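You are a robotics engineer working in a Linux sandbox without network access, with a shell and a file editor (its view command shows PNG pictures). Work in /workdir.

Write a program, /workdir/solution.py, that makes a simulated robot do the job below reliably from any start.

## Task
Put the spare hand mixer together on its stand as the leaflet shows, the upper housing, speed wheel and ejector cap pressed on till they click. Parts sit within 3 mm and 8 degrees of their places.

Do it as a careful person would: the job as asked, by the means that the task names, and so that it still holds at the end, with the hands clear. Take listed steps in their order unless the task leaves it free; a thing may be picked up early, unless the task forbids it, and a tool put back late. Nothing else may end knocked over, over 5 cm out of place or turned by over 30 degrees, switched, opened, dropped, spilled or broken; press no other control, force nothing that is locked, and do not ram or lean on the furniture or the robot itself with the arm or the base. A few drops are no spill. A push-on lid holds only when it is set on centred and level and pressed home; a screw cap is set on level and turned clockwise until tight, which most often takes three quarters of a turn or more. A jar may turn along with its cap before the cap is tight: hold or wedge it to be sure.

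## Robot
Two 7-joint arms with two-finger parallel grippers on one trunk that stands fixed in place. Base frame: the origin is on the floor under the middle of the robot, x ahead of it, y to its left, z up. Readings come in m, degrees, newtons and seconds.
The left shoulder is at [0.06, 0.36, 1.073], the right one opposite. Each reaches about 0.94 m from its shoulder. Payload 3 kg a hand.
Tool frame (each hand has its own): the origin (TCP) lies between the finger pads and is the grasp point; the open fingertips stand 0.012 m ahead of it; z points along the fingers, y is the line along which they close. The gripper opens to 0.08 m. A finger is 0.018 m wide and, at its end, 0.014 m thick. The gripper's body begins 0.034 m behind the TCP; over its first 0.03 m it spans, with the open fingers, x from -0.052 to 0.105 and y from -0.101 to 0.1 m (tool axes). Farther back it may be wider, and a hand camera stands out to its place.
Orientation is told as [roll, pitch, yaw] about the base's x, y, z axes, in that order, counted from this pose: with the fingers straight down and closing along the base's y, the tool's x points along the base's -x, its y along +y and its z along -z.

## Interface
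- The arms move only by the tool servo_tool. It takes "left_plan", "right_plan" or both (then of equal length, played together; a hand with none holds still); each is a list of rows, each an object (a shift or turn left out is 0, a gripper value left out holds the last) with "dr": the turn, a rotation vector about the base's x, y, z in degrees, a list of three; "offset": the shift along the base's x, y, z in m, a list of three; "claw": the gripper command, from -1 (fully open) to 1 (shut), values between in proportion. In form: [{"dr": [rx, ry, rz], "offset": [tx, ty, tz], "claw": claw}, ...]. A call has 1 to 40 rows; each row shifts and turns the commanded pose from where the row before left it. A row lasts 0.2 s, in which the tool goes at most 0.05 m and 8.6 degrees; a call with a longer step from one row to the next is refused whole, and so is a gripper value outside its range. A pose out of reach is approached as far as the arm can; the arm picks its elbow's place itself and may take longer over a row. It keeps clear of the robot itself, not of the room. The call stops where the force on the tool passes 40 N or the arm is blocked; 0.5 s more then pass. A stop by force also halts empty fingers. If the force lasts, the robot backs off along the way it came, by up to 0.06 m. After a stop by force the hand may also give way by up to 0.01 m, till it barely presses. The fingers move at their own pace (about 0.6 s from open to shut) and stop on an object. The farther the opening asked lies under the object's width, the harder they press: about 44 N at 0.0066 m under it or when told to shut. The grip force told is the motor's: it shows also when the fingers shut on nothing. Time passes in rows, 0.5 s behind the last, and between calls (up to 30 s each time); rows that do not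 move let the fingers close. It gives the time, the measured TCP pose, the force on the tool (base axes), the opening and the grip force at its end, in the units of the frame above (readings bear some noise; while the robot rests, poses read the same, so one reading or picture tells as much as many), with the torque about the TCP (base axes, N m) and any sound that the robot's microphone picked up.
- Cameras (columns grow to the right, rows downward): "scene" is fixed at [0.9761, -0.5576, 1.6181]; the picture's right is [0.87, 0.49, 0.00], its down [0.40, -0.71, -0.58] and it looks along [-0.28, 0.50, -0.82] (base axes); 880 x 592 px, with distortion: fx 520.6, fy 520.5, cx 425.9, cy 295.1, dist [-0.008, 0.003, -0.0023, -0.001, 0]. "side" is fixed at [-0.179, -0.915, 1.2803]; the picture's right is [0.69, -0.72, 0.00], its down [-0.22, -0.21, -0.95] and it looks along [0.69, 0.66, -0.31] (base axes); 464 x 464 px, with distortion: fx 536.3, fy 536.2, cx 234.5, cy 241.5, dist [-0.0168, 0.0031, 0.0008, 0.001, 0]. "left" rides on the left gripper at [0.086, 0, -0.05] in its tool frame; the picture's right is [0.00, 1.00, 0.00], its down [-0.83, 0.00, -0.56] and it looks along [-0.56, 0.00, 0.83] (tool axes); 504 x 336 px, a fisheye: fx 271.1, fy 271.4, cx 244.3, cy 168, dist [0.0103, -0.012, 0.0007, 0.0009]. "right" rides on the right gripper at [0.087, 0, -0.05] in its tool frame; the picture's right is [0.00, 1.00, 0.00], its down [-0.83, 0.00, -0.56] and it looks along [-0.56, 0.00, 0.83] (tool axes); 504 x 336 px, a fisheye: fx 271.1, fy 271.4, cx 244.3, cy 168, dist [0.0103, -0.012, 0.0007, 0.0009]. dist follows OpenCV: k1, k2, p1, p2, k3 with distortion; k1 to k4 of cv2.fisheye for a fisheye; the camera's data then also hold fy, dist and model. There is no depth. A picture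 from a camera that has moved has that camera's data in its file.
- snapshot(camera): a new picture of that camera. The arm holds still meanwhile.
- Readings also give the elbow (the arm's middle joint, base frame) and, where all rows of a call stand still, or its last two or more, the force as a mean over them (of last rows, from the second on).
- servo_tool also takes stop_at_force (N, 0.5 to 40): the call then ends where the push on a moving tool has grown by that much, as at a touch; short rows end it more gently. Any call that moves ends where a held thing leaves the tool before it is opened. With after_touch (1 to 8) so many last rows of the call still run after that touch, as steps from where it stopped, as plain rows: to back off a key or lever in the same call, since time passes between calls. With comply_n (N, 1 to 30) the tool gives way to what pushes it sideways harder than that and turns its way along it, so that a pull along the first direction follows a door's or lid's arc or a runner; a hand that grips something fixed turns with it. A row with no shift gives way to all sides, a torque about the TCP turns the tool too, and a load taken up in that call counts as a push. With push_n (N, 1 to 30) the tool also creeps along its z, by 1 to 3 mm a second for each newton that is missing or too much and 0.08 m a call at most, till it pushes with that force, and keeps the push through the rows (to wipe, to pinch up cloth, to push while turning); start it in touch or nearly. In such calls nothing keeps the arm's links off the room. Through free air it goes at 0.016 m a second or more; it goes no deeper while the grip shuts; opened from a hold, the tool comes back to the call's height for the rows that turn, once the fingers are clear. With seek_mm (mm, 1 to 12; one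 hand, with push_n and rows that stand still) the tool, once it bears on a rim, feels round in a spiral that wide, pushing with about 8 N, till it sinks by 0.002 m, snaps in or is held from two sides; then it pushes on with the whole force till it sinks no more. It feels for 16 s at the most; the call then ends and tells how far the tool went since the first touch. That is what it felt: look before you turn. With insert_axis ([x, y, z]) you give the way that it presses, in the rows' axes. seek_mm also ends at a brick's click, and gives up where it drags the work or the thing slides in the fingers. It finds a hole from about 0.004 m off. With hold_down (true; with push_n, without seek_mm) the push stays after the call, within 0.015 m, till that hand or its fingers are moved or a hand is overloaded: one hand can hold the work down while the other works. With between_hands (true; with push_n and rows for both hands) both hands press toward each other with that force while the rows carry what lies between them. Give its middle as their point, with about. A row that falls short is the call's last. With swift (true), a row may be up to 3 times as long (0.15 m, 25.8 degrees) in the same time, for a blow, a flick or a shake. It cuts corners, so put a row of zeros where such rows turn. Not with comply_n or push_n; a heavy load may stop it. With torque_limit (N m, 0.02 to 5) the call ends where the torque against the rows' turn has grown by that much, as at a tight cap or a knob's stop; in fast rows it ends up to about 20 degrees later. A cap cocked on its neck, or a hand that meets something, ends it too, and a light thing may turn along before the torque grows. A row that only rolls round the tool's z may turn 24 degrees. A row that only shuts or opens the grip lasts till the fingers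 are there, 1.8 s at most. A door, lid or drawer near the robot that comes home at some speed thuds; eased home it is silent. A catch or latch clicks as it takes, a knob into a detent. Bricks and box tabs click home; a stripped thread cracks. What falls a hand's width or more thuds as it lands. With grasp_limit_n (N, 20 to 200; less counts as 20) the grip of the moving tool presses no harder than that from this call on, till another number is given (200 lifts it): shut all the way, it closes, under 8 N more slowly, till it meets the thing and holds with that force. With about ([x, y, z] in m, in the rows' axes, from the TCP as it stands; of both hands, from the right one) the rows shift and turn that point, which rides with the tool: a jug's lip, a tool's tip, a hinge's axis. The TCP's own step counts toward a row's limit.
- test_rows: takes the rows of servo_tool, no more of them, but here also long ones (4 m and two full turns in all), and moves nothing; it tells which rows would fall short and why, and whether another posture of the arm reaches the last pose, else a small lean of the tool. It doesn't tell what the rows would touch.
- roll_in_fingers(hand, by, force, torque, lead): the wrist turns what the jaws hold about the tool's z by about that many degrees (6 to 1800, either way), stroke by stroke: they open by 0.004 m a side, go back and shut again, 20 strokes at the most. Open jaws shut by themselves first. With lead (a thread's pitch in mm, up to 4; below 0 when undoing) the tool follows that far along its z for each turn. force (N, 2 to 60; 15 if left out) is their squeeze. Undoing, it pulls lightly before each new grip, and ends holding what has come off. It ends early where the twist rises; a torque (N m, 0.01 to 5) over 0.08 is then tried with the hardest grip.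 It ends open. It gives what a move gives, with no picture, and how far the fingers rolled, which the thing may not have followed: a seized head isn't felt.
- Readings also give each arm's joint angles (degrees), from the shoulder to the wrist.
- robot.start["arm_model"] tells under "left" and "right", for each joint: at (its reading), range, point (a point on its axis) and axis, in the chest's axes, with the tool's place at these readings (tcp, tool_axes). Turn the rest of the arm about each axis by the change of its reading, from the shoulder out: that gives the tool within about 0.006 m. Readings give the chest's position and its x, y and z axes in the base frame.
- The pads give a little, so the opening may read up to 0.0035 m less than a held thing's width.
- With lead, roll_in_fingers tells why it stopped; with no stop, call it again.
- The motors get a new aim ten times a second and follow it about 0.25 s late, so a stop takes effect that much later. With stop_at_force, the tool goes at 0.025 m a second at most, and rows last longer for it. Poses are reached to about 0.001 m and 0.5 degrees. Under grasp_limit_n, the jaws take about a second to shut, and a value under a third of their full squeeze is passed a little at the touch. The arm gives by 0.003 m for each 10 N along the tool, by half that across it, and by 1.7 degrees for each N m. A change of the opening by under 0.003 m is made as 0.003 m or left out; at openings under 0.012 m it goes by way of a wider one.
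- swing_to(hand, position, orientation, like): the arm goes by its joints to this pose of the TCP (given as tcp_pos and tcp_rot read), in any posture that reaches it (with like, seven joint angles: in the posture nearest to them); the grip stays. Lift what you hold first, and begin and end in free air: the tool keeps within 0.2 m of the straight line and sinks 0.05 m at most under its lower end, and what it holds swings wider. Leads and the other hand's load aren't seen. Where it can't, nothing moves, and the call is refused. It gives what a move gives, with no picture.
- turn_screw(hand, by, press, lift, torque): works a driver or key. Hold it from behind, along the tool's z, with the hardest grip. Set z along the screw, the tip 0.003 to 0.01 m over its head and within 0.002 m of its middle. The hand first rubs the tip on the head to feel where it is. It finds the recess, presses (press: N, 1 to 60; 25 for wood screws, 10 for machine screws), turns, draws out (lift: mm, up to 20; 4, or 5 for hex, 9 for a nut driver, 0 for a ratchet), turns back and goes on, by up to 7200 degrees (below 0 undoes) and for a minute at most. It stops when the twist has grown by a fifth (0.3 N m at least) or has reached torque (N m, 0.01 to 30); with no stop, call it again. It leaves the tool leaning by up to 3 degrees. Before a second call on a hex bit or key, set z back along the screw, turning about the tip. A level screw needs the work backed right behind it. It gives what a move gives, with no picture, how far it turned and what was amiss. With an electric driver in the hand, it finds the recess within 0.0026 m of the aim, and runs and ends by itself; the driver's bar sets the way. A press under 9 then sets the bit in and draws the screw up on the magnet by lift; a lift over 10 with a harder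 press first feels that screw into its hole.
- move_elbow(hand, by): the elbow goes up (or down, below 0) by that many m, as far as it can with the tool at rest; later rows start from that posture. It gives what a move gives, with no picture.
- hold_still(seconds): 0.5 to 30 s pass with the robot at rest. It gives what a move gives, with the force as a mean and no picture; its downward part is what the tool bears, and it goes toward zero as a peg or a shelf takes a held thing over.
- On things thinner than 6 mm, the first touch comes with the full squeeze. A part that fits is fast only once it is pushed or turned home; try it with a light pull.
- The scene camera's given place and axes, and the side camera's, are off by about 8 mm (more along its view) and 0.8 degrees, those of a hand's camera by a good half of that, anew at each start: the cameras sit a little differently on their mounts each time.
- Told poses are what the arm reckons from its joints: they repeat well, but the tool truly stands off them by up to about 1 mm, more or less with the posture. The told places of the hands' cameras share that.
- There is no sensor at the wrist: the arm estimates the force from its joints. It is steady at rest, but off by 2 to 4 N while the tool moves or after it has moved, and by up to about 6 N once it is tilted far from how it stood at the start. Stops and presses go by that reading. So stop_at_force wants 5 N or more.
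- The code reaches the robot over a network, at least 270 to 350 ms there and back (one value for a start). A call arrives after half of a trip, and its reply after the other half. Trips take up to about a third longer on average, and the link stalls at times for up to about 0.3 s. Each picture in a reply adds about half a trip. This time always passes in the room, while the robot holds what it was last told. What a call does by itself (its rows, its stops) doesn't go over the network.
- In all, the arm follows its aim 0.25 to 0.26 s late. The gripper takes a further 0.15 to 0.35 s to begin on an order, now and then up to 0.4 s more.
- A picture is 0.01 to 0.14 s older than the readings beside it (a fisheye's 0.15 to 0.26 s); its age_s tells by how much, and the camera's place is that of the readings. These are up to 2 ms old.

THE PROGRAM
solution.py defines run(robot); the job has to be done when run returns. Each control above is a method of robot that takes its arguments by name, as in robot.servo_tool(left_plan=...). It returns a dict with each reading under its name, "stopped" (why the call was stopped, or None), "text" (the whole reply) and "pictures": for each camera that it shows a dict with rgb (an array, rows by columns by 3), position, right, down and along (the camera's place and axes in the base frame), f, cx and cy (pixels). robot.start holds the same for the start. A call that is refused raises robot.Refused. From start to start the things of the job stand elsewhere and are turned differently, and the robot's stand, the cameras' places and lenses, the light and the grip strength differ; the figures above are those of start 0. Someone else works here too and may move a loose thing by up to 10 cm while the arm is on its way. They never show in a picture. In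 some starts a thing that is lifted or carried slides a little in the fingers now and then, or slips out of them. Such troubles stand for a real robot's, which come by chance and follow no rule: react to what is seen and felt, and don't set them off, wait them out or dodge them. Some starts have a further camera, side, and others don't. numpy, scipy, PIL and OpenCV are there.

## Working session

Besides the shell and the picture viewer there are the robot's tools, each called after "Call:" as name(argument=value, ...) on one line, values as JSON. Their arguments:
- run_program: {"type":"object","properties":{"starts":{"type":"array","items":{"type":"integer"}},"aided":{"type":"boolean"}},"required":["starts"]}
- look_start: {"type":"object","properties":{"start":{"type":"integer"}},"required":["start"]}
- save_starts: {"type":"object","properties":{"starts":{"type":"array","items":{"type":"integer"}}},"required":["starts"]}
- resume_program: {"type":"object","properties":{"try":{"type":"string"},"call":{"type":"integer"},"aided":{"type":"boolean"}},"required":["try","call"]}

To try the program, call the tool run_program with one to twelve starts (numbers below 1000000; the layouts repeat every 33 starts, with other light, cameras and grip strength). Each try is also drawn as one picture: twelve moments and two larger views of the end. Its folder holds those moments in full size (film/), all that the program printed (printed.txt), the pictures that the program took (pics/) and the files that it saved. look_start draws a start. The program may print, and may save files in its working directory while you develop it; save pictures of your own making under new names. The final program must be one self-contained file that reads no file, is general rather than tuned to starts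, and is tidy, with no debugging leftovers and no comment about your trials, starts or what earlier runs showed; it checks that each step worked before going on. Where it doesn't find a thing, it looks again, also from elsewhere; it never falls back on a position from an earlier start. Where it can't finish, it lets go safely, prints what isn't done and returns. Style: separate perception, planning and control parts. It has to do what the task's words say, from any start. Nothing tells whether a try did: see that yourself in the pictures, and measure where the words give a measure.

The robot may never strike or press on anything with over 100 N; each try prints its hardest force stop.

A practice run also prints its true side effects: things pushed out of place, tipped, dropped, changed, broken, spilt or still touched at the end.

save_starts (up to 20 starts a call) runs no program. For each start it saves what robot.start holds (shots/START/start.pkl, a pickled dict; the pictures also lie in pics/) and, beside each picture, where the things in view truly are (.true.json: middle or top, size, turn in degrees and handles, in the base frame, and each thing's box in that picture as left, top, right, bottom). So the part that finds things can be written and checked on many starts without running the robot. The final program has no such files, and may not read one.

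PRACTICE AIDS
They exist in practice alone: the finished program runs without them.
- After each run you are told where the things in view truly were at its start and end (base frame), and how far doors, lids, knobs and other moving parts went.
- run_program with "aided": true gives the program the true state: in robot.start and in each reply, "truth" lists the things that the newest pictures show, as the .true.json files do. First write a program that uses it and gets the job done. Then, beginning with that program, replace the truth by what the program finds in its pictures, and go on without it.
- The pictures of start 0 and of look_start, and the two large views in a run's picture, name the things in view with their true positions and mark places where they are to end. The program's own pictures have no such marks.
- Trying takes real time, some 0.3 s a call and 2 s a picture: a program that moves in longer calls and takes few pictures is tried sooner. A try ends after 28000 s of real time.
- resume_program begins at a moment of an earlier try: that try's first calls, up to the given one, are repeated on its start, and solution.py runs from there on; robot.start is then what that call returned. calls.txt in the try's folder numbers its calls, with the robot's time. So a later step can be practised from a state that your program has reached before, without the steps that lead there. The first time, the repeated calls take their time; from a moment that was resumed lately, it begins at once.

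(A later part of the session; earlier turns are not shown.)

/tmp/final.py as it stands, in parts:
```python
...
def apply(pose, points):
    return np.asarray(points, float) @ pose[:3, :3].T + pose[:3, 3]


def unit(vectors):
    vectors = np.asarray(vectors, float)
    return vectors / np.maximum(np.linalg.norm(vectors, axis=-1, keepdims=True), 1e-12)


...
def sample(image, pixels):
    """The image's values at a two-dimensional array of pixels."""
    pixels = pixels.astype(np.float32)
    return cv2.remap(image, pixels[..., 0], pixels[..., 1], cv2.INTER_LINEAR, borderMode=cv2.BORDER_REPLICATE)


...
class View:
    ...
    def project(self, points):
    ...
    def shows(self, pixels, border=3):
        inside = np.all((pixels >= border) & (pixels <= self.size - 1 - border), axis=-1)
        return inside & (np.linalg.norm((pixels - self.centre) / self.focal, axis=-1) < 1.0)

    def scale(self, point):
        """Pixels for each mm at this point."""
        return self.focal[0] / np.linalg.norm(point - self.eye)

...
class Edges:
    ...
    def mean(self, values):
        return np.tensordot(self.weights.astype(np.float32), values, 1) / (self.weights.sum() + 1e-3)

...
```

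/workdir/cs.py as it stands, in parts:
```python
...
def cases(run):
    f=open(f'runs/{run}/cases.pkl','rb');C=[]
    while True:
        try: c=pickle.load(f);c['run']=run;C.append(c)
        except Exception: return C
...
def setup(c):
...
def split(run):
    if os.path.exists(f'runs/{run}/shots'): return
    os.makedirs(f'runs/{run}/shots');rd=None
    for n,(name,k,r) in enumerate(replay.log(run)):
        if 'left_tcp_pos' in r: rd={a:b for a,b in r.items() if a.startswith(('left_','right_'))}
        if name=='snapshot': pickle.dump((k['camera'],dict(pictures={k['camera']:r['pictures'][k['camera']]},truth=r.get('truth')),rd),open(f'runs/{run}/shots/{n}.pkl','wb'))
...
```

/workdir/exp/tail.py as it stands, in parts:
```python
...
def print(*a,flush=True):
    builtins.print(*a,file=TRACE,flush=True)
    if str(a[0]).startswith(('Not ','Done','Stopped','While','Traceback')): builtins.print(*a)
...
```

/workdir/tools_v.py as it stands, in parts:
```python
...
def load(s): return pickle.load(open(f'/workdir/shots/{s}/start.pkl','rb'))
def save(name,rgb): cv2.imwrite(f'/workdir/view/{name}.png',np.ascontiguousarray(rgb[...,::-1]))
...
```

Call:
run_program(starts=[400,401,402,403,404,405,406,407,408,409,410,411])

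```text
start 400: the program ran to its end; ended at 1190 s after 397 calls; force stops 0; side effects: none; picture: runs/031_start400/film.png
truly, at the start (base frame, m): lower mixer housing middle [0.632, 0.156, 0.757], turned -80.0 degrees; worm wheel middle [0.811, 0.272, 0.77], turned -92.0 degrees; brush holder middle [0.623, -0.286, 0.758], turned -74.0 degrees; spare beater middle [0.89, 0.315, 0.819], turned -92.0 degrees; worm wheel middle [0.809, 0.212, 0.77], turned -92.0 degrees; brush holder middle [0.731, -0.355, 0.758], turned -102.0 degrees; spare beater middle [0.887, 0.235, 0.819], turned -92.0 degrees; mixer motor middle [0.597, -0.038, 0.758], turned -100.0 degrees; speed switch middle [0.685, -0.453, 0.759], turned -123.0 degrees; ejector yoke middle [0.628, -0.146, 0.752], turned -91.0 degrees; ejector spring middle [0.813, 0.327, 0.756], turned -92.0 degrees; upper mixer housing middle [0.819, -0.409, 0.791], turned -74.0 degrees; speed wheel middle [0.599, -0.216, 0.747], turned -125.0 degrees; ejector cap middle [0.719, -0.404, 0.749], turned -106.0 degrees; mixer stand middle [0.764, -0.106, 0.763], turned -90.0 degrees
truly, at the end (base frame, m): lower mixer housing middle [0.765, -0.089, 0.777], turned -90.0 degrees; worm wheel middle [0.748, -0.039, 0.788], turned -97.0 degrees; brush holder middle [0.784, -0.123, 0.782], turned -90.0 degrees; spare beater middle [0.736, -0.207, 0.831], turned -178.0 degrees; worm wheel middle [0.783, -0.039, 0.788], turned -136.0 degrees; brush holder middle [0.745, -0.123, 0.782], turned 90.0 degrees; spare beater middle [0.792, -0.206, 0.831], turned -180.0 degrees; mixer motor middle [0.765, -0.086, 0.782], turned -90.0 degrees; speed switch middle [0.765, -0.163, 0.783], turned -90.0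 degrees; ejector yoke middle [0.766, -0.039, 0.81], turned 91.0 degrees; ejector spring middle [0.766, -0.038, 0.815], turned -122.0 degrees; upper mixer housing middle [0.765, -0.089, 0.84], turned -90.0 degrees; speed wheel middle [0.765, -0.069, 0.889], turned -32.0 degrees; ejector cap middle [0.765, -0.033, 0.891], turned 62.0 degrees
Setback: the motor has slipped out.
Setback: the motor has slipped out.
Setback: the motor has slipped out.
Done: the mixer is assembled.

start 401: the program ran to its end; ended at 972 s after 368 calls; force stops 0; side effects: none; picture: runs/031_start401/film.png
truly, at the start (base frame, m): lower mixer housing middle [0.614, 0.129, 0.757], turned -93.0 degrees; worm wheel middle [0.785, 0.236, 0.77], turned -70.0 degrees; brush holder middle [0.639, -0.291, 0.758], turned -56.0 degrees; spare beater middle [0.842, 0.305, 0.819], turned -70.0 degrees; worm wheel middle [0.806, 0.18, 0.77], turned -70.0 degrees; brush holder middle [0.586, -0.283, 0.758], turned -122.0 degrees; spare beater middle [0.87, 0.23, 0.819], turned -70.0 degrees; mixer motor middle [0.61, -0.119, 0.758], turned -94.0 degrees; speed switch middle [0.662, -0.435, 0.759], turned -89.0 degrees; ejector yoke middle [0.61, -0.237, 0.752], turned -75.0 degrees; ejector spring middle [0.766, 0.288, 0.756], turned -70.0 degrees; upper mixer housing middle [0.884, -0.341, 0.791], turned -85.0 degrees; speed wheel middle [0.666, -0.182, 0.747], turned -54.0 degrees; ejector cap middle [0.749, -0.38, 0.749], turned -55.0 degrees; mixer stand middle [0.764, -0.106, 0.763], turned -90.0 degrees; drying board middle [0.831, 0.226, 0.756], turned -70.0 degrees
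truly, at the end (base frame, m): lower mixer housing middle [0.765, -0.089, 0.777], turned -90.0 degrees; worm wheel middle [0.748, -0.039, 0.788], turned -86.0 degrees; brush holder middle [0.785, -0.123, 0.782], turned -90.0 degrees; spare beater middle [0.79, -0.207, 0.831], turned -91.0 degrees; worm wheel middle [0.783, -0.039, 0.788], turned -68.0 degrees; brush holder middle [0.745, -0.123, 0.782], turned -90.0 degrees; spare beater middle [0.736, -0.208, 0.831], turned 180.0 degrees; mixer motor middle [0.764, -0.086, 0.782], turned -90.0 degrees; speed switch middle [0.765, -0.163, 0.783], turned -90.0 degrees; ejector yoke middle [0.766, -0.04, 0.81], turned 90.0 degrees; upper mixer housing middle [0.765, -0.089, 0.84], turned -90.0 degrees; speed wheel middle [0.765, -0.069, 0.889], turned 20.0 degrees; ejector cap middle [0.765, -0.033, 0.891], turned 106.0 degrees
Done: the mixer is assembled.

start 402: the program ran to its end; ended at 940 s after 369 calls; force stops 0; side effects: none; picture: runs/031_start402/film.png
truly, at the start (base frame, m): lower mixer housing middle [0.648, 0.217, 0.757], turned -73.0 degrees; worm wheel middle [0.823, 0.248, 0.77], turned -100.0 degrees; brush holder middle [0.633, -0.258, 0.758], turned -104.0 degrees; spare beater middle [0.907, 0.28, 0.819], turned -100.0 degrees; worm wheel middle [0.813, 0.189, 0.77], turned -100.0 degrees; brush holder middle [0.62, -0.29, 0.758], turned -124.0 degrees; spare beater middle [0.893, 0.201, 0.819], turned -100.0 degrees; mixer motor middle [0.65, -0.067, 0.758], turned -78.0 degrees; speed switch middle [0.718, -0.434, 0.759], turned -74.0 degrees; ejector yoke middle [0.628, -0.175, 0.752], turned -69.0 degrees; ejector spring middle [0.832, 0.302, 0.756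], turned -100.0 degrees; upper mixer housing middle [0.811, -0.386, 0.791], turned -87.0 degrees; speed wheel middle [0.661, -0.323, 0.747], turned -109.0 degrees; ejector cap middle [0.73, -0.332, 0.749], turned -120.0 degrees; drying board middle [0.858, 0.217, 0.756], turned -100.0 degrees; mixer stand middle [0.764, -0.106, 0.763], turned -90.0 degrees
truly, at the end (base frame, m): lower mixer housing middle [0.765, -0.089, 0.777], turned -90.0 degrees; worm wheel middle [0.747, -0.039, 0.788], turned -99.0 degrees; brush holder middle [0.785, -0.123, 0.782], turned -89.0 degrees; spare beater middle [0.737, -0.208, 0.831], turned -180.0 degrees; worm wheel middle [0.782, -0.039, 0.788], turned -67.0 degrees; brush holder middle [0.746, -0.123, 0.782], turned -91.0 degrees; spare beater middle [0.792, -0.208, 0.831], turned -179.0 degrees; mixer motor middle [0.765, -0.086, 0.782], turned -89.0 degrees; speed switch middle [0.765, -0.163, 0.783], turned 91.0 degrees; ejector yoke middle [0.765, -0.038, 0.81], turned 90.0 degrees; upper mixer housing middle [0.765, -0.089, 0.84], turned -90.0 degrees; speed wheel middle [0.765, -0.069, 0.889], turned -17.0 degrees; ejector cap middle [0.765, -0.033, 0.891], turned 41.0 degrees
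Done: the mixer is assembled.

start 403: the program ran to its end; ended at 872 s after 341 calls; force stops 0; side effects: none; picture: runs/031_start403/film.png
truly, at the start (base frame, m): lower mixer housing middle [0.658, 0.183, 0.757], turned -82.0 degrees; worm wheel middle [0.78, 0.223, 0.77], turned -99.0 degrees; brush holder middle [0.687, -0.356, 0.758], turned -67.0 degrees; spare beater middle [0.863, 0.255, 0.819], turned -99.0 degrees; worm wheel middle [0.77, 0.164, 0.77], turned -99.0 degrees; brush holder middle [0.604, -0.336, 0.758], turned -88.0 degrees; spare beater middle [0.85, 0.176, 0.819], turned -99.0 degrees; mixer motor middle [0.62, -0.019, 0.758], turned -110.0 degrees; speed switch middle [0.585, -0.389, 0.759], turned -86.0 degrees; ejector yoke middle [0.6, -0.145, 0.752], turned -102.0 degrees; ejector spring middle [0.789, 0.277, 0.756], turned -99.0 degrees; upper mixer housing middle [0.84, -0.422, 0.791], turned -89.0 degrees; speed wheel middle [0.668, -0.256, 0.747], turned -109.0 degrees; ejector cap middle [0.832, -0.295, 0.749], turned -113.0 degrees; mixer stand middle [0.764, -0.106, 0.763], turned -90.0 degrees; drying board middle [0.815, 0.192, 0.756], turned -99.0 degrees
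truly, at the end (base frame, m): lower mixer housing middle [0.764, -0.089, 0.777], turned -89.0 degrees; worm wheel middle [0.747, -0.039, 0.788], turned -82.0 degrees; brush holder middle [0.784, -0.123, 0.782], turned -89.0 degrees; spare beater middle [0.735, -0.21, 0.831], turned 180.0 degrees; worm wheel middle [0.782, -0.039, 0.788], turned -146.0 degrees; brush holder middle [0.745, -0.123, 0.782], turned -89.0 degrees; spare beater middle [0.792, -0.208, 0.831], turned -177.0 degrees; mixer motor middle [0.764, -0.086, 0.782], turned -89.0 degrees; speed switch middle [0.765, -0.163, 0.783], turned -89.0 degrees; ejector yoke middle [0.765, -0.039, 0.81], turned -89.0 degrees; upper mixer housing middle [0.764, -0.089, 0.84], turned -89.0 degrees; speed wheel middle [0.764, -0.069, 0.889], turned -21.0 degrees; ejector cap middle [0.764, -0.033, 0.891], turned -95.0 degrees
Done: the mixer is assembled.

start 404: the program ran to its end; ended at 1317 s after 423 calls; force stops 0; side effects: none; picture: runs/031_start404/film.png
truly, at the start (base frame, m): lower mixer housing middle [0.657, 0.186, 0.757], turned -94.0 degrees; worm wheel middle [0.76, 0.231, 0.77], turned -92.0 degrees; brush holder middle [0.669, -0.315, 0.758], turned -124.0 degrees; spare beater middle [0.839, 0.273, 0.819], turned -92.0 degrees; worm wheel middle [0.758, 0.171, 0.77], turned -92.0 degrees; brush holder middle [0.6, -0.396, 0.758], turned -64.0 degrees; spare beater middle [0.836, 0.193, 0.819], turned -92.0 degrees; mixer motor middle [0.628, -0.109, 0.758], turned -96.0 degrees; speed switch middle [0.639, -0.481, 0.759], turned -114.0 degrees; ejector yoke middle [0.646, -0.231, 0.752], turned -122.0 degrees; ejector spring middle [0.762, 0.286,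 0.756], turned -92.0 degrees; upper mixer housing middle [0.881, -0.367, 0.791], turned -104.0 degrees; speed wheel middle [0.72, -0.327, 0.747], turned -59.0 degrees; ejector cap middle [0.789, -0.269, 0.749], turned -67.0 degrees; drying board middle [0.799, 0.205, 0.756], turned -92.0 degrees; mixer stand middle [0.764, -0.106, 0.763], turned -90.0 degrees
truly, at the end (base frame, m): lower mixer housing middle [0.765, -0.089, 0.777], turned -90.0 degrees; worm wheel middle [0.747, -0.04, 0.788], turned -94.0 degrees; brush holder middle [0.745, -0.123, 0.782], turned -90.0 degrees; spare beater middle [0.735, -0.206, 0.831], turned 180.0 degrees; worm wheel middle [0.782, -0.04, 0.788], turned -102.0 degrees; brush holder middle [0.784, -0.123, 0.782], turned -91.0 degrees; spare beater middle [0.79, -0.206, 0.831], turned -179.0 degrees; mixer motor middle [0.765, -0.086, 0.782], turned -90.0 degrees; speed switch middle [0.764, -0.163, 0.783], turned -90.0 degrees; ejector yoke middle [0.765, -0.039, 0.81], turned -90.0 degrees; upper mixer housing middle [0.765, -0.089, 0.84], turned -90.0 degrees; speed wheel middle [0.765, -0.069, 0.889], turned 14.0 degrees; ejector cap middle [0.764, -0.033, 0.891], turned -82.0 degrees
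Setback: the ejector yoke is not where it was.
Setback: the ejector spring has slipped out.
Setback: the fingers met something over the ejector spring.
Done: the mixer is assembled.

start 405: the program ran to its end; ended at 846 s after 316 calls; force stops 0; side effects: none; picture: runs/031_start405/film.png
truly, at the start (base frame, m): lower mixer housing middle [0.641, 0.209, 0.757], turned -90.0 degrees; worm wheel middle [0.779, 0.197, 0.77], turned -100.0 degrees; brush holder middle [0.678, -0.25, 0.758], turned -101.0 degrees; spare beater middle [0.863, 0.228, 0.819], turned -100.0 degrees; worm wheel middle [0.768, 0.138, 0.77], turned -100.0 degrees; brush holder middle [0.595, -0.341, 0.758], turned -78.0 degrees; spare beater middle [0.849, 0.149, 0.819], turned -100.0 degrees; mixer motor middle [0.62, -0.014, 0.758], turned -90.0 degrees; speed switch middle [0.647, -0.453, 0.759], turned -102.0 degrees; ejector yoke middle [0.656, -0.122, 0.752], turned -114.0 degrees; ejector spring middle [0.788, 0.251, 0.756], turned -100.0 degrees; upper mixer housing middle [0.849, -0.414, 0.791], turned -64.0 degrees; speed wheel middle [0.625, -0.22, 0.747], turned -79.0 degrees; ejector cap middle [0.671, -0.376, 0.749], turned -89.0 degrees; mixer stand middle [0.764, -0.106, 0.763], turned -90.0 degrees; drying board middle [0.814, 0.165, 0.756], turned -100.0 degrees
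truly, at the end (base frame, m): lower mixer housing middle [0.764, -0.09, 0.777], turned -90.0 degrees; worm wheel middle [0.747, -0.039, 0.788], turned -79.0 degrees; brush holder middle [0.745, -0.123, 0.782], turned -89.0 degrees; spare beater middle [0.792, -0.208, 0.831], turned -176.0 degrees; worm wheel middle [0.782, -0.039, 0.788], turned -110.0 degrees; brush holder middle [0.784, -0.123, 0.782], turned -91.0 degrees; spare beater middle [0.736, -0.208, 0.831], turned -180.0 degrees; mixer motor middle [0.765, -0.086, 0.782], turned -90.0 degrees; speed switch middle [0.765, -0.163, 0.783], turned -90.0 degrees; ejector yoke middle [0.764, -0.039, 0.81], turned -89.0 degrees; ejector spring middle [0.764, -0.039, 0.815], turned -134.0 degrees; upper mixer housing middle [0.764, -0.09, 0.84], turned -90.0 degrees; speed wheel middle [0.764, -0.07, 0.889], turned 10.0 degrees; ejector cap middle [0.764, -0.034, 0.891], turned 84.0 degrees
Done: the mixer is assembled.

start 406: the program ran to its end; ended at 992 s after 355 calls; force stops 0; side effects: none; picture: runs/031_start406/film.png
truly, at the start (base frame, m): lower mixer housing middle [0.681, 0.209, 0.757], turned -108.0 degrees; worm wheel middle [0.807, 0.241, 0.77], turned -89.0 degrees; brush holder middle [0.677, -0.193, 0.758], turned -127.0 degrees; spare beater middle [0.883, 0.287, 0.819], turned -89.0 degrees; worm wheel middle [0.809, 0.181, 0.77], turned -89.0 degrees; brush holder middle [0.612, -0.336, 0.758], turned -85.0 degrees; spare beater middle [0.885, 0.207, 0.819], turned -89.0 degrees; mixer motor middle [0.633, -0.097, 0.758], turned -95.0 degrees; speed switch middle [0.6, -0.386, 0.759], turned -59.0 degrees; ejector yoke middle [0.658, -0.255, 0.752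], turned -102.0 degrees; ejector spring middle [0.806, 0.296, 0.756], turned -89.0 degrees; upper mixer housing middle [0.831, -0.424, 0.791], turned -69.0 degrees; speed wheel middle [0.597, -0.29, 0.747], turned -95.0 degrees; ejector cap middle [0.722, -0.416, 0.749], turned -102.0 degrees; mixer stand middle [0.764, -0.106, 0.763], turned -90.0 degrees; drying board middle [0.848, 0.217, 0.756], turned -89.0 degrees
truly, at the end (base frame, m): lower mixer housing middle [0.765, -0.089, 0.777], turned -90.0 degrees; worm wheel middle [0.747, -0.039, 0.788], turned -97.0 degrees; brush holder middle [0.745, -0.123, 0.782], turned -90.0 degrees; spare beater middle [0.792, -0.208, 0.831], turned -177.0 degrees; worm wheel middle [0.782, -0.039, 0.788], turned -114.0 degrees; brush holder middle [0.784, -0.122, 0.782], turned -90.0 degrees; spare beater middle [0.736, -0.208, 0.831], turned 179.0 degrees; mixer motor middle [0.765, -0.086, 0.782], turned -90.0 degrees; speed switch middle [0.765, -0.163, 0.783], turned -90.0 degrees; ejector yoke middle [0.764, -0.038, 0.81], turned 90.0 degrees; upper mixer housing middle [0.765, -0.089, 0.84], turned -90.0 degrees; speed wheel middle [0.765, -0.069, 0.889], turned -24.0 degrees; ejector cap middle [0.765, -0.033, 0.891], turned 62.0 degrees
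Setback: the speed wheel is not where it was.
Done: the mixer is assembled.

start 407: the program ran to its end; ended at 972 s after 372 calls; force stops 0; side effects: none; picture: runs/031_start407/film.png
truly, at the start (base frame, m): lower mixer housing middle [0.67, 0.17, 0.757], turned -117.0 degrees; worm wheel middle [0.825, 0.212, 0.77], turned -98.0 degrees; brush holder middle [0.603, -0.316, 0.758], turned -112.0 degrees; spare beater middle [0.908, 0.245, 0.819], turned -98.0 degrees; worm wheel middle [0.817, 0.152, 0.77], turned -98.0 degrees; brush holder middle [0.641, -0.382, 0.758], turned -96.0 degrees; spare beater middle [0.897, 0.166, 0.819], turned -98.0 degrees; mixer motor middle [0.652, -0.036, 0.758], turned -105.0 degrees; speed switch middle [0.631, -0.477, 0.759], turned -94.0 degrees; ejector yoke middle [0.624, -0.276, 0.752], turned -86.0 degrees; ejector spring middle [0.833, 0.266, 0.756], turned -98.0 degrees; upper mixer housing middle [0.849, -0.353, 0.791], turned -117.0 degrees; speed wheel middle [0.628, -0.198, 0.747], turned -126.0 degrees; ejector cap middle [0.719, -0.397, 0.749], turned -127.0 degrees; drying board middle [0.861, 0.181, 0.756], turned -98.0 degrees; mixer stand middle [0.764, -0.106, 0.763], turned -90.0 degrees
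truly, at the end (base frame, m): lower mixer housing middle [0.765, -0.089, 0.777], turned -90.0 degrees; worm wheel middle [0.747, -0.039, 0.788], turned -94.0 degrees; brush holder middle [0.745, -0.123, 0.782], turned -90.0 degrees; spare beater middle [0.792, -0.207, 0.831], turned -172.0 degrees; worm wheel middle [0.782, -0.039, 0.788], turned -68.0 degrees; brush holder middle [0.784, -0.123, 0.782], turned -90.0 degrees; spare beater middle [0.736, -0.21, 0.831], turned 180.0 degrees; mixer motor middle [0.765, -0.086, 0.782], turned -90.0 degrees; speed switch middle [0.765, -0.163, 0.783], turned -90.0 degrees; ejector yoke middle [0.765, -0.038, 0.81], turned 91.0 degrees; upper mixer housing middle [0.765, -0.089, 0.84], turned -90.0 degrees; speed wheel middle [0.764, -0.069, 0.889], turned -37.0 degrees; ejector cap middle [0.764, -0.033, 0.891], turned 44.0 degrees
Setback: the upper housing is not where it was.
Done: the mixer is assembled.

start 408: the program ran to its end; ended at 945 s after 362 calls; force stops 0; side effects: none; picture: runs/031_start408/film.png
truly, at the start (base frame, m): lower mixer housing middle [0.62, 0.163, 0.757], turned -101.0 degrees; worm wheel middle [0.794, 0.178, 0.77], turned -82.0 degrees; brush holder middle [0.567, -0.203, 0.758], turned -90.0 degrees; spare beater middle [0.865, 0.233, 0.819], turned -82.0 degrees; worm wheel middle [0.802, 0.119, 0.77], turned -82.0 degrees; brush holder middle [0.667, -0.306, 0.758], turned -120.0 degrees; spare beater middle [0.875, 0.154, 0.819], turned -82.0 degrees; mixer motor middle [0.603, -0.075, 0.758], turned -90.0 degrees; speed switch middle [0.623, -0.327, 0.759], turned -121.0 degrees; ejector yoke middle [0.664, -0.257, 0.752], turned -109.0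 degrees; ejector spring middle [0.787, 0.233, 0.756], turned -82.0 degrees; upper mixer housing middle [0.825, -0.407, 0.791], turned -75.0 degrees; speed wheel middle [0.716, -0.308, 0.747], turned -76.0 degrees; ejector cap middle [0.693, -0.442, 0.749], turned -76.0 degrees; drying board middle [0.837, 0.159, 0.756], turned -82.0 degrees; mixer stand middle [0.764, -0.106, 0.763], turned -90.0 degrees
truly, at the end (base frame, m): lower mixer housing middle [0.765, -0.09, 0.777], turned -90.0 degrees; worm wheel middle [0.748, -0.04, 0.788], turned -83.0 degrees; brush holder middle [0.745, -0.124, 0.782], turned -91.0 degrees; spare beater middle [0.792, -0.205, 0.831], turned -176.0 degrees; worm wheel middle [0.783, -0.04, 0.788], turned -53.0 degrees; brush holder middle [0.785, -0.124, 0.782], turned -89.0 degrees; spare beater middle [0.737, -0.207, 0.831], turned -180.0 degrees; mixer motor middle [0.765, -0.087, 0.782], turned -90.0 degrees; speed switch middle [0.765, -0.164, 0.783], turned -89.0 degrees; ejector yoke middle [0.766, -0.04, 0.81], turned -90.0 degrees; upper mixer housing middle [0.765, -0.09, 0.84], turned -90.0 degrees; speed wheel middle [0.765, -0.07, 0.889], turned -18.0 degrees; ejector cap middle [0.765, -0.034, 0.891], turned 88.0 degrees
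Setback: the ejector cap is not where it was.
Done: the mixer is assembled.

start 409: the program ran to its end; ended at 1013 s after 349 calls; force stops 0; side effects: none; picture: runs/031_start409/film.png
truly, at the start (base frame, m): lower mixer housing middle [0.656, 0.22, 0.757], turned -108.0 degrees; worm wheel middle [0.808, 0.26, 0.77], turned -95.0 degrees; brush holder middle [0.671, -0.28, 0.758], turned -87.0 degrees; spare beater middle [0.889, 0.299, 0.819], turned -95.0 degrees; worm wheel middle [0.803, 0.201, 0.77], turned -95.0 degrees; brush holder middle [0.721, -0.352, 0.758], turned -59.0 degrees; spare beater middle [0.882, 0.219, 0.819], turned -95.0 degrees; mixer motor middle [0.615, -0.049, 0.758], turned -75.0 degrees; speed switch middle [0.632, -0.464, 0.759], turned -59.0 degrees; ejector yoke middle [0.618, -0.264, 0.752], turned -69.0 degrees; ejector spring middle [0.813, 0.315, 0.756], turned -95.0 degrees; upper mixer housing middle [0.795, -0.346, 0.791], turned -91.0 degrees; speed wheel middle [0.637, -0.326, 0.747], turned -89.0 degrees; ejector cap middle [0.713, -0.427, 0.749], turned -104.0 degrees; mixer stand middle [0.764, -0.106, 0.763], turned -90.0 degrees
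truly, at the end (base frame, m): lower mixer housing middle [0.765, -0.089, 0.777], turned -90.0 degrees; worm wheel middle [0.747, -0.039, 0.788], turned -100.0 degrees; brush holder middle [0.784, -0.123, 0.782], turned -90.0 degrees; spare beater middle [0.736, -0.208, 0.831], turned 179.0 degrees; worm wheel middle [0.782, -0.039, 0.788], turned -140.0 degrees; brush holder middle [0.745, -0.123, 0.782], turned 91.0 degrees; spare beater middle [0.792, -0.208, 0.831], turned -177.0 degrees; mixer motor middle [0.765, -0.086, 0.782], turned -90.0 degrees; speed switch middle [0.765, -0.163, 0.783], turned -90.0 degrees; ejector yoke middle [0.764, -0.039, 0.81], turned 90.0 degrees; upper mixer housing middle [0.765, -0.089, 0.84], turned -90.0 degrees; speed wheel middle [0.765, -0.069, 0.889], turned 6.0 degrees; ejector cap middle [0.765, -0.033, 0.891], turned 54.0 degrees
Setback: the upper housing is not where it was.
Done: the mixer is assembled.

start 410: the program ran to its end; ended at 1075 s after 347 calls; force stops 0; side effects: none; picture: runs/031_start410/film.png
truly, at the start (base frame, m): lower mixer housing middle [0.658, 0.221, 0.757], turned -91.0 degrees; worm wheel middle [0.806, 0.204, 0.77], turned -80.0 degrees; brush holder middle [0.644, -0.263, 0.758], turned -110.0 degrees; spare beater middle [0.874, 0.261, 0.819], turned -80.0 degrees; worm wheel middle [0.817, 0.144, 0.77], turned -80.0 degrees; brush holder middle [0.64, -0.39, 0.758], turned -55.0 degrees; spare beater middle [0.889, 0.183, 0.819], turned -80.0 degrees; mixer motor middle [0.643, -0.005, 0.758], turned -99.0 degrees; speed switch middle [0.65, -0.441, 0.759], turned -106.0 degrees; ejector yoke middle [0.639, -0.198, 0.752], turned -100.0 degrees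; ejector spring middle [0.797, 0.258, 0.756], turned -80.0 degrees; upper mixer housing middle [0.841, -0.389, 0.791], turned -99.0 degrees; speed wheel middle [0.748, -0.305, 0.747], turned -92.0 degrees; ejector cap middle [0.748, -0.442, 0.749], turned -119.0 degrees
truly, at the end (base frame, m): lower mixer housing middle [0.764, -0.089, 0.777], turned -90.0 degrees; worm wheel middle [0.746, -0.039, 0.788], turned -92.0 degrees; brush holder middle [0.745, -0.123, 0.782], turned -89.0 degrees; spare beater middle [0.79, -0.206, 0.831], turned -178.0 degrees; worm wheel middle [0.782, -0.039, 0.788], turned -54.0 degrees; brush holder middle [0.784, -0.122, 0.782], turned -90.0 degrees; spare beater middle [0.734, -0.209, 0.831], turned -89.0 degrees; mixer motor middle [0.765, -0.086, 0.782], turned -90.0 degrees; speed switch middle [0.765, -0.163, 0.783], turned -90.0 degrees; ejector yoke middle [0.764, -0.039, 0.81], turned 91.0 degrees; upper mixer housing middle [0.764, -0.089, 0.84], turned -90.0 degrees; speed wheel middle [0.764, -0.069, 0.889], turned -55.0 degrees; ejector cap middle [0.764, -0.033, 0.891], turned 47.0 degrees
Setback: the lower housing is not where it was.
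Setback: the beater has slipped out.
Done: the mixer is assembled.

start 411: the program ran to its end; ended at 866 s after 339 calls; force stops 0; side effects: none; picture: runs/031_start411/film.png
truly, at the start (base frame, m): lower mixer housing middle [0.691, 0.219, 0.757], turned -88.0 degrees; worm wheel middle [0.799, 0.213, 0.77], turned -77.0 degrees; brush holder middle [0.581, -0.319, 0.758], turned -82.0 degrees; spare beater middle [0.865, 0.274, 0.819], turned -77.0 degrees; worm wheel middle [0.812, 0.154, 0.77], turned -77.0 degrees; brush holder middle [0.575, -0.384, 0.758], turned -73.0 degrees; spare beater middle [0.882, 0.195, 0.819], turned -77.0 degrees; mixer motor middle [0.652, -0.024, 0.758], turned -81.0 degrees; speed switch middle [0.689, -0.482, 0.759], turned -54.0 degrees; ejector yoke middle [0.644, -0.19, 0.752], turned -54.0 degrees; ejector spring middle [0.787, 0.267, 0.756], turned -77.0 degrees; upper mixer housing middle [0.827, -0.408, 0.791], turned -91.0 degrees; speed wheel middle [0.689, -0.344, 0.747], turned -97.0 degrees; ejector cap middle [0.723, -0.414, 0.749], turned -107.0 degrees; mixer stand middle [0.764, -0.106, 0.763], turned -90.0 degrees; drying board middle [0.844, 0.197, 0.756], turned -77.0 degrees
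truly, at the end (base frame, m): lower mixer housing middle [0.765, -0.089, 0.777], turned -90.0 degrees; worm wheel middle [0.782, -0.039, 0.788], turned -101.0 degrees; brush holder middle [0.784, -0.123, 0.782], turned -90.0 degrees; spare beater middle [0.793, -0.208, 0.831], turned 171.0 degrees; worm wheel middle [0.747, -0.039, 0.788], turned -92.0 degrees; brush holder middle [0.746, -0.122, 0.782], turned -89.0 degrees; spare beater middle [0.736, -0.208, 0.831], turned 177.0 degrees; mixer motor middle [0.764, -0.086, 0.782], turned -90.0 degrees; speed switch middle [0.765, -0.163, 0.783], turned -90.0 degrees; ejector yoke middle [0.765, -0.038, 0.81], turned 90.0 degrees; upper mixer housing middle [0.765, -0.089, 0.84], turned -90.0 degrees; speed wheel middle [0.765, -0.069, 0.889], turned -13.0 degrees; ejector cap middle [0.765, -0.033, 0.891], turned 72.0 degrees
Done: the mixer is assembled.
```

```bash
cd /workdir; cp solution.py old/final30.py; ls runs/031_start401; ls runs/031_start401/pics | wc -l; ls runs/031_start401/pics | sed -n 1,14p | tr '\n' ' '; head -5 runs/031_start401/calls.txt | cut -c1-200; cat runs/031_start401/pics/$(ls runs/031_start401/pics | grep json | tail -1) | head -c 600; ls runs/031_start401/film
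```

```text
calls.txt
film
film.png
pics
printed.txt
solution.py
152
000_left.json 000_left.png 000_right.json 000_right.png 000_scene.json 000_scene.png 000_side.json 000_side.png 003_left.json 003_left.png 005_left.json 005_left.png 009_right.json 009_right.png 1 5.2 s servo_tool
2 5.6 s snapshot
3 9.4 s servo_tool
4 9.8 s snapshot
5 16.1 s servo_tool
{"position": [0.587, -0.2091, 0.9093], "right": [-0.0005, 1.0, -0.0035], "down": [0.6507, 0.003, 0.7593], "along": [0.7593, -0.0019, -0.6507], "f": 271.1, "cx": 244.3, "cy": 168.0, "fy": 271.4, "dist": [0.0103, -0.012, 0.0007, 0.0009], "model": "fisheye", "age_s": 0.164}00_0s.png
01_27s.png
02_105s.png
03_135s.png
04_171s.png
05_217s.png
06_311s.png
07_389s.png
08_486s.png
09_611s.png
10_846s.png
11_972s.png
```

View /workdir/runs/031_start411/film.png

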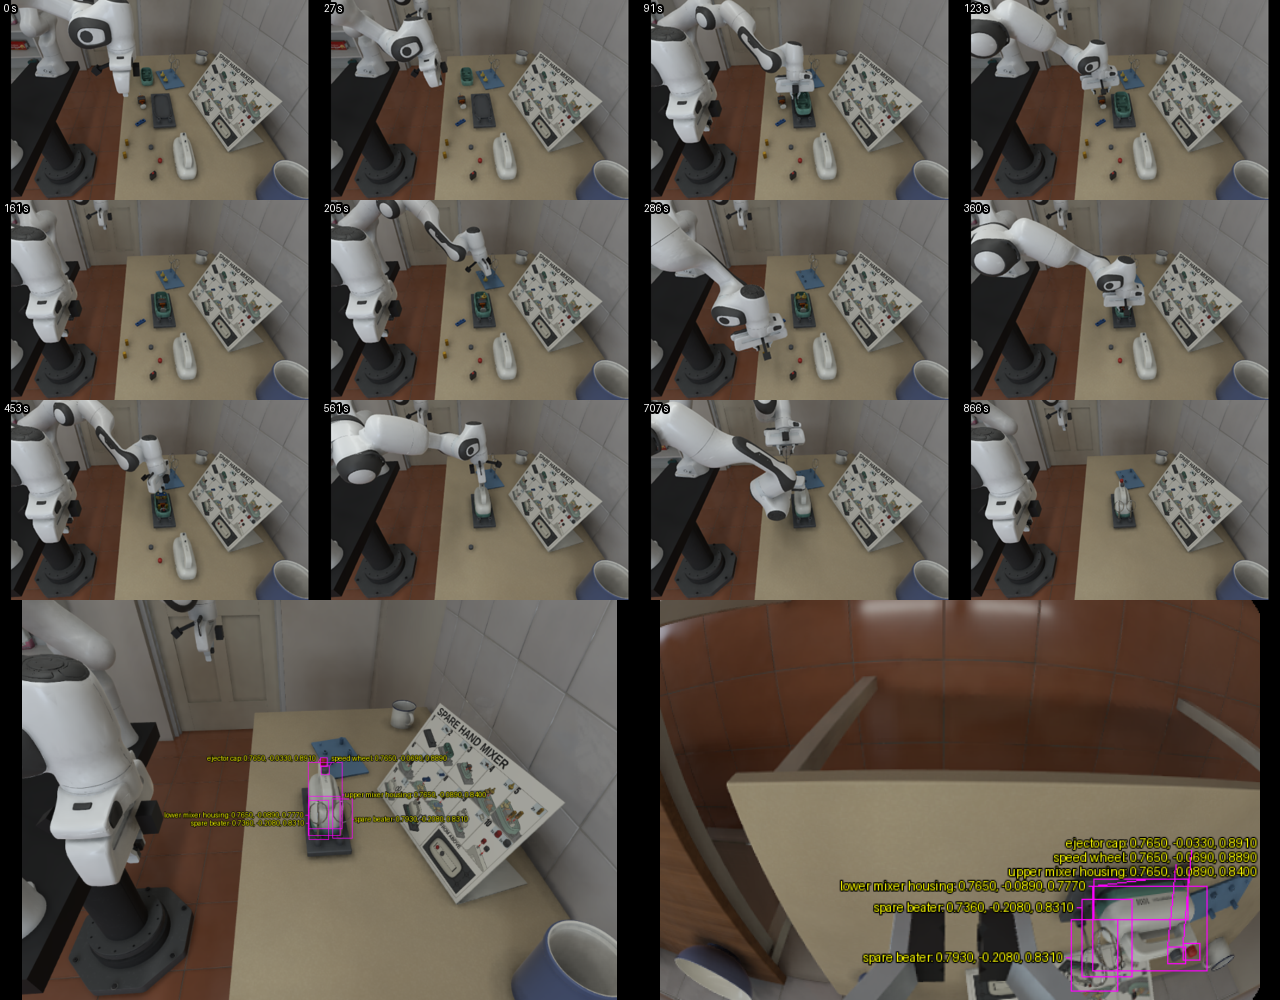

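```bash
cd /workdir && cat > springs.py <<'EOF'
import sys,glob,json,numpy as np,cv2
from PIL import Image
def proj(j,p):
    R=np.array([j['right'],j['down'],j['along']]);l=R@(np.array(p)/1000-j['position']);r=np.hypot(*l[:2]);a=np.arctan2(r,l[2])
    return l[:2]/r*a*j['f']+[j['cx'],j['cy']],np.linalg.norm(l)*1000
def crop(f,j,p,r,k):
    (x,y),d=proj(j,p);R=int(r*j['f']/d);x,y=int(x),int(y)
    if not(20<x<484 and 20<y<316): return None,d
    im=np.pad(np.array(Image.open(f).convert('RGB')),((300,300),(300,300),(0,0)))[y+300-R:y+300+R,x+300-R:x+300+R]
    return cv2.resize(im,(k,k),interpolation=cv2.INTER_CUBIC),d
if __name__=='__main__':
  tiles=[]
  for run in sorted(glob.glob(f'runs/{sys.argv[1]}_start*')):
    last=None
    for f in sorted(glob.glob(run+'/pics/*t.png'),key=lambda f:int(f.split('/')[-1].split('_')[0])):
        j=json.load(open(f[:-3]+'json'));im,d=crop(f,j,(765,-39,812),32,210)
        if im is None or not 150<d<200: continue
        a=im.astype(float)+4;blue=(np.log(a[...,2]/a[...,0])>.6)&(np.log(a[...,2]/a[...,1])>.25)
        if blue[50:160,50:160].mean()>.12: last=im,f
    im=np.clip(255*(last[0]/255.)**.7,0,255).astype(np.uint8)[::-1,::-1].copy();cv2.putText(im,run[-3:]+':'+last[1].split('/')[-1][:3],(2,14),0,.5,(255,255,0),1);tiles.append(im)
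  tiles+=[tiles[0]*0]*(-len(tiles)%6)
  Image.fromarray(np.vstack([np.hstack(tiles[i:i+6]) for i in range(0,len(tiles),6)])).save('view/a.png')
EOF
python springs.py 031; ls pics | head; ls view | head -80 | tr '\n' ' '
```

```text
a.png b.png c.png t2.png t5.png w4.png 
```

View /workdir/view/a.png

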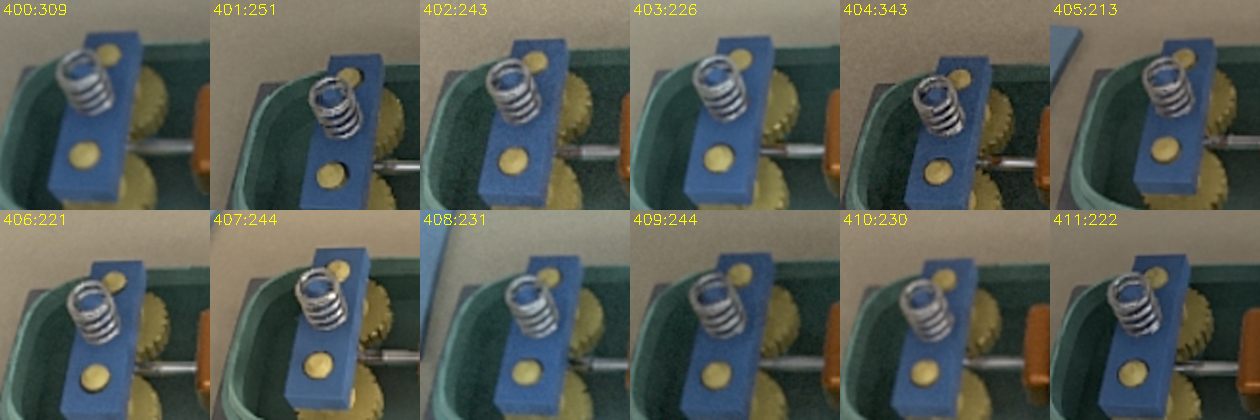

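```bash
cd /workdir && export OMP_NUM_THREADS=1 OPENBLAS_NUM_THREADS=1; cat > x3.py <<'EOF'
from cs import *
from PIL import Image
best=[]
for run in ('026_start337','027_start353','028_start366','028_start365'):
    for c in cases(run)[::3]:
        L=[p for n,p,*_ in c['st']['bodies'] if n=='leaflet']
        if not L or not c['n'] or 0 in c['n']: continue
        try: bench,V,A=setup(c)
        except Exception: continue
        for v in V:
            g=apply(L[0],[[x,149*t,257*t] for x in(-200,0,200) for t in(.05,.5,.95)]);n=L[0][:3,:3]@unit([0,-257,149])
            s=v.shows(v.project(g)).mean()**3*v.scale(g[4])*abs(n@unit(v.eye-g[4]))
            best.append((s,v,L[0]));best=sorted(best,key=lambda b:-b[0])[:1]
s,v,P=best[0];print(s)
X,T=np.meshgrid(np.linspace(-210,210,1260),np.linspace(1,0,890))
im=sample(v.rgb,v.project(apply(P,np.dstack([X,149*T,257*T]))));Image.fromarray(im).save('view/a.png')
EOF
timeout 500 python x3.py; cat > x4.py <<'EOF'
from springs import *
run='runs/031_start404';pts=dict(dial=(765,-69,893),cap=(765,-33,893),switch=(764,-163,795),brush=(745,-123,790),beater=(735,-206,860))
rows=[]
for name,p in pts.items():
    c=[]
    for f in sorted(glob.glob(run+'/pics/*t.png'),key=lambda f:int(f.split('/')[-1].split('_')[0])):
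        j=json.load(open(f[:-3]+'json'));im,d=crop(f,j,p,50 if name=='beater' else 24,250);n=int(f.split('/')[-1].split('_')[0])
        lo,hi=dict(dial=(380,999),cap=(370,999),switch=(175,345),brush=(150,345),beater=(400,999))[name]
        if im is not None and lo<n<hi: c.append((d,im))
    c.sort(key=lambda t:t[0]);rows.append(np.vstack([np.clip(255*(c[i][1]/255.)**.7,0,255).astype(np.uint8)[::-1,::-1] for i in(0,min(2,len(c)-1))]))
Image.fromarray(np.hstack(rows)).save('view/b.png')
EOF
python x4.py
```

```text
0.690767434702236
```

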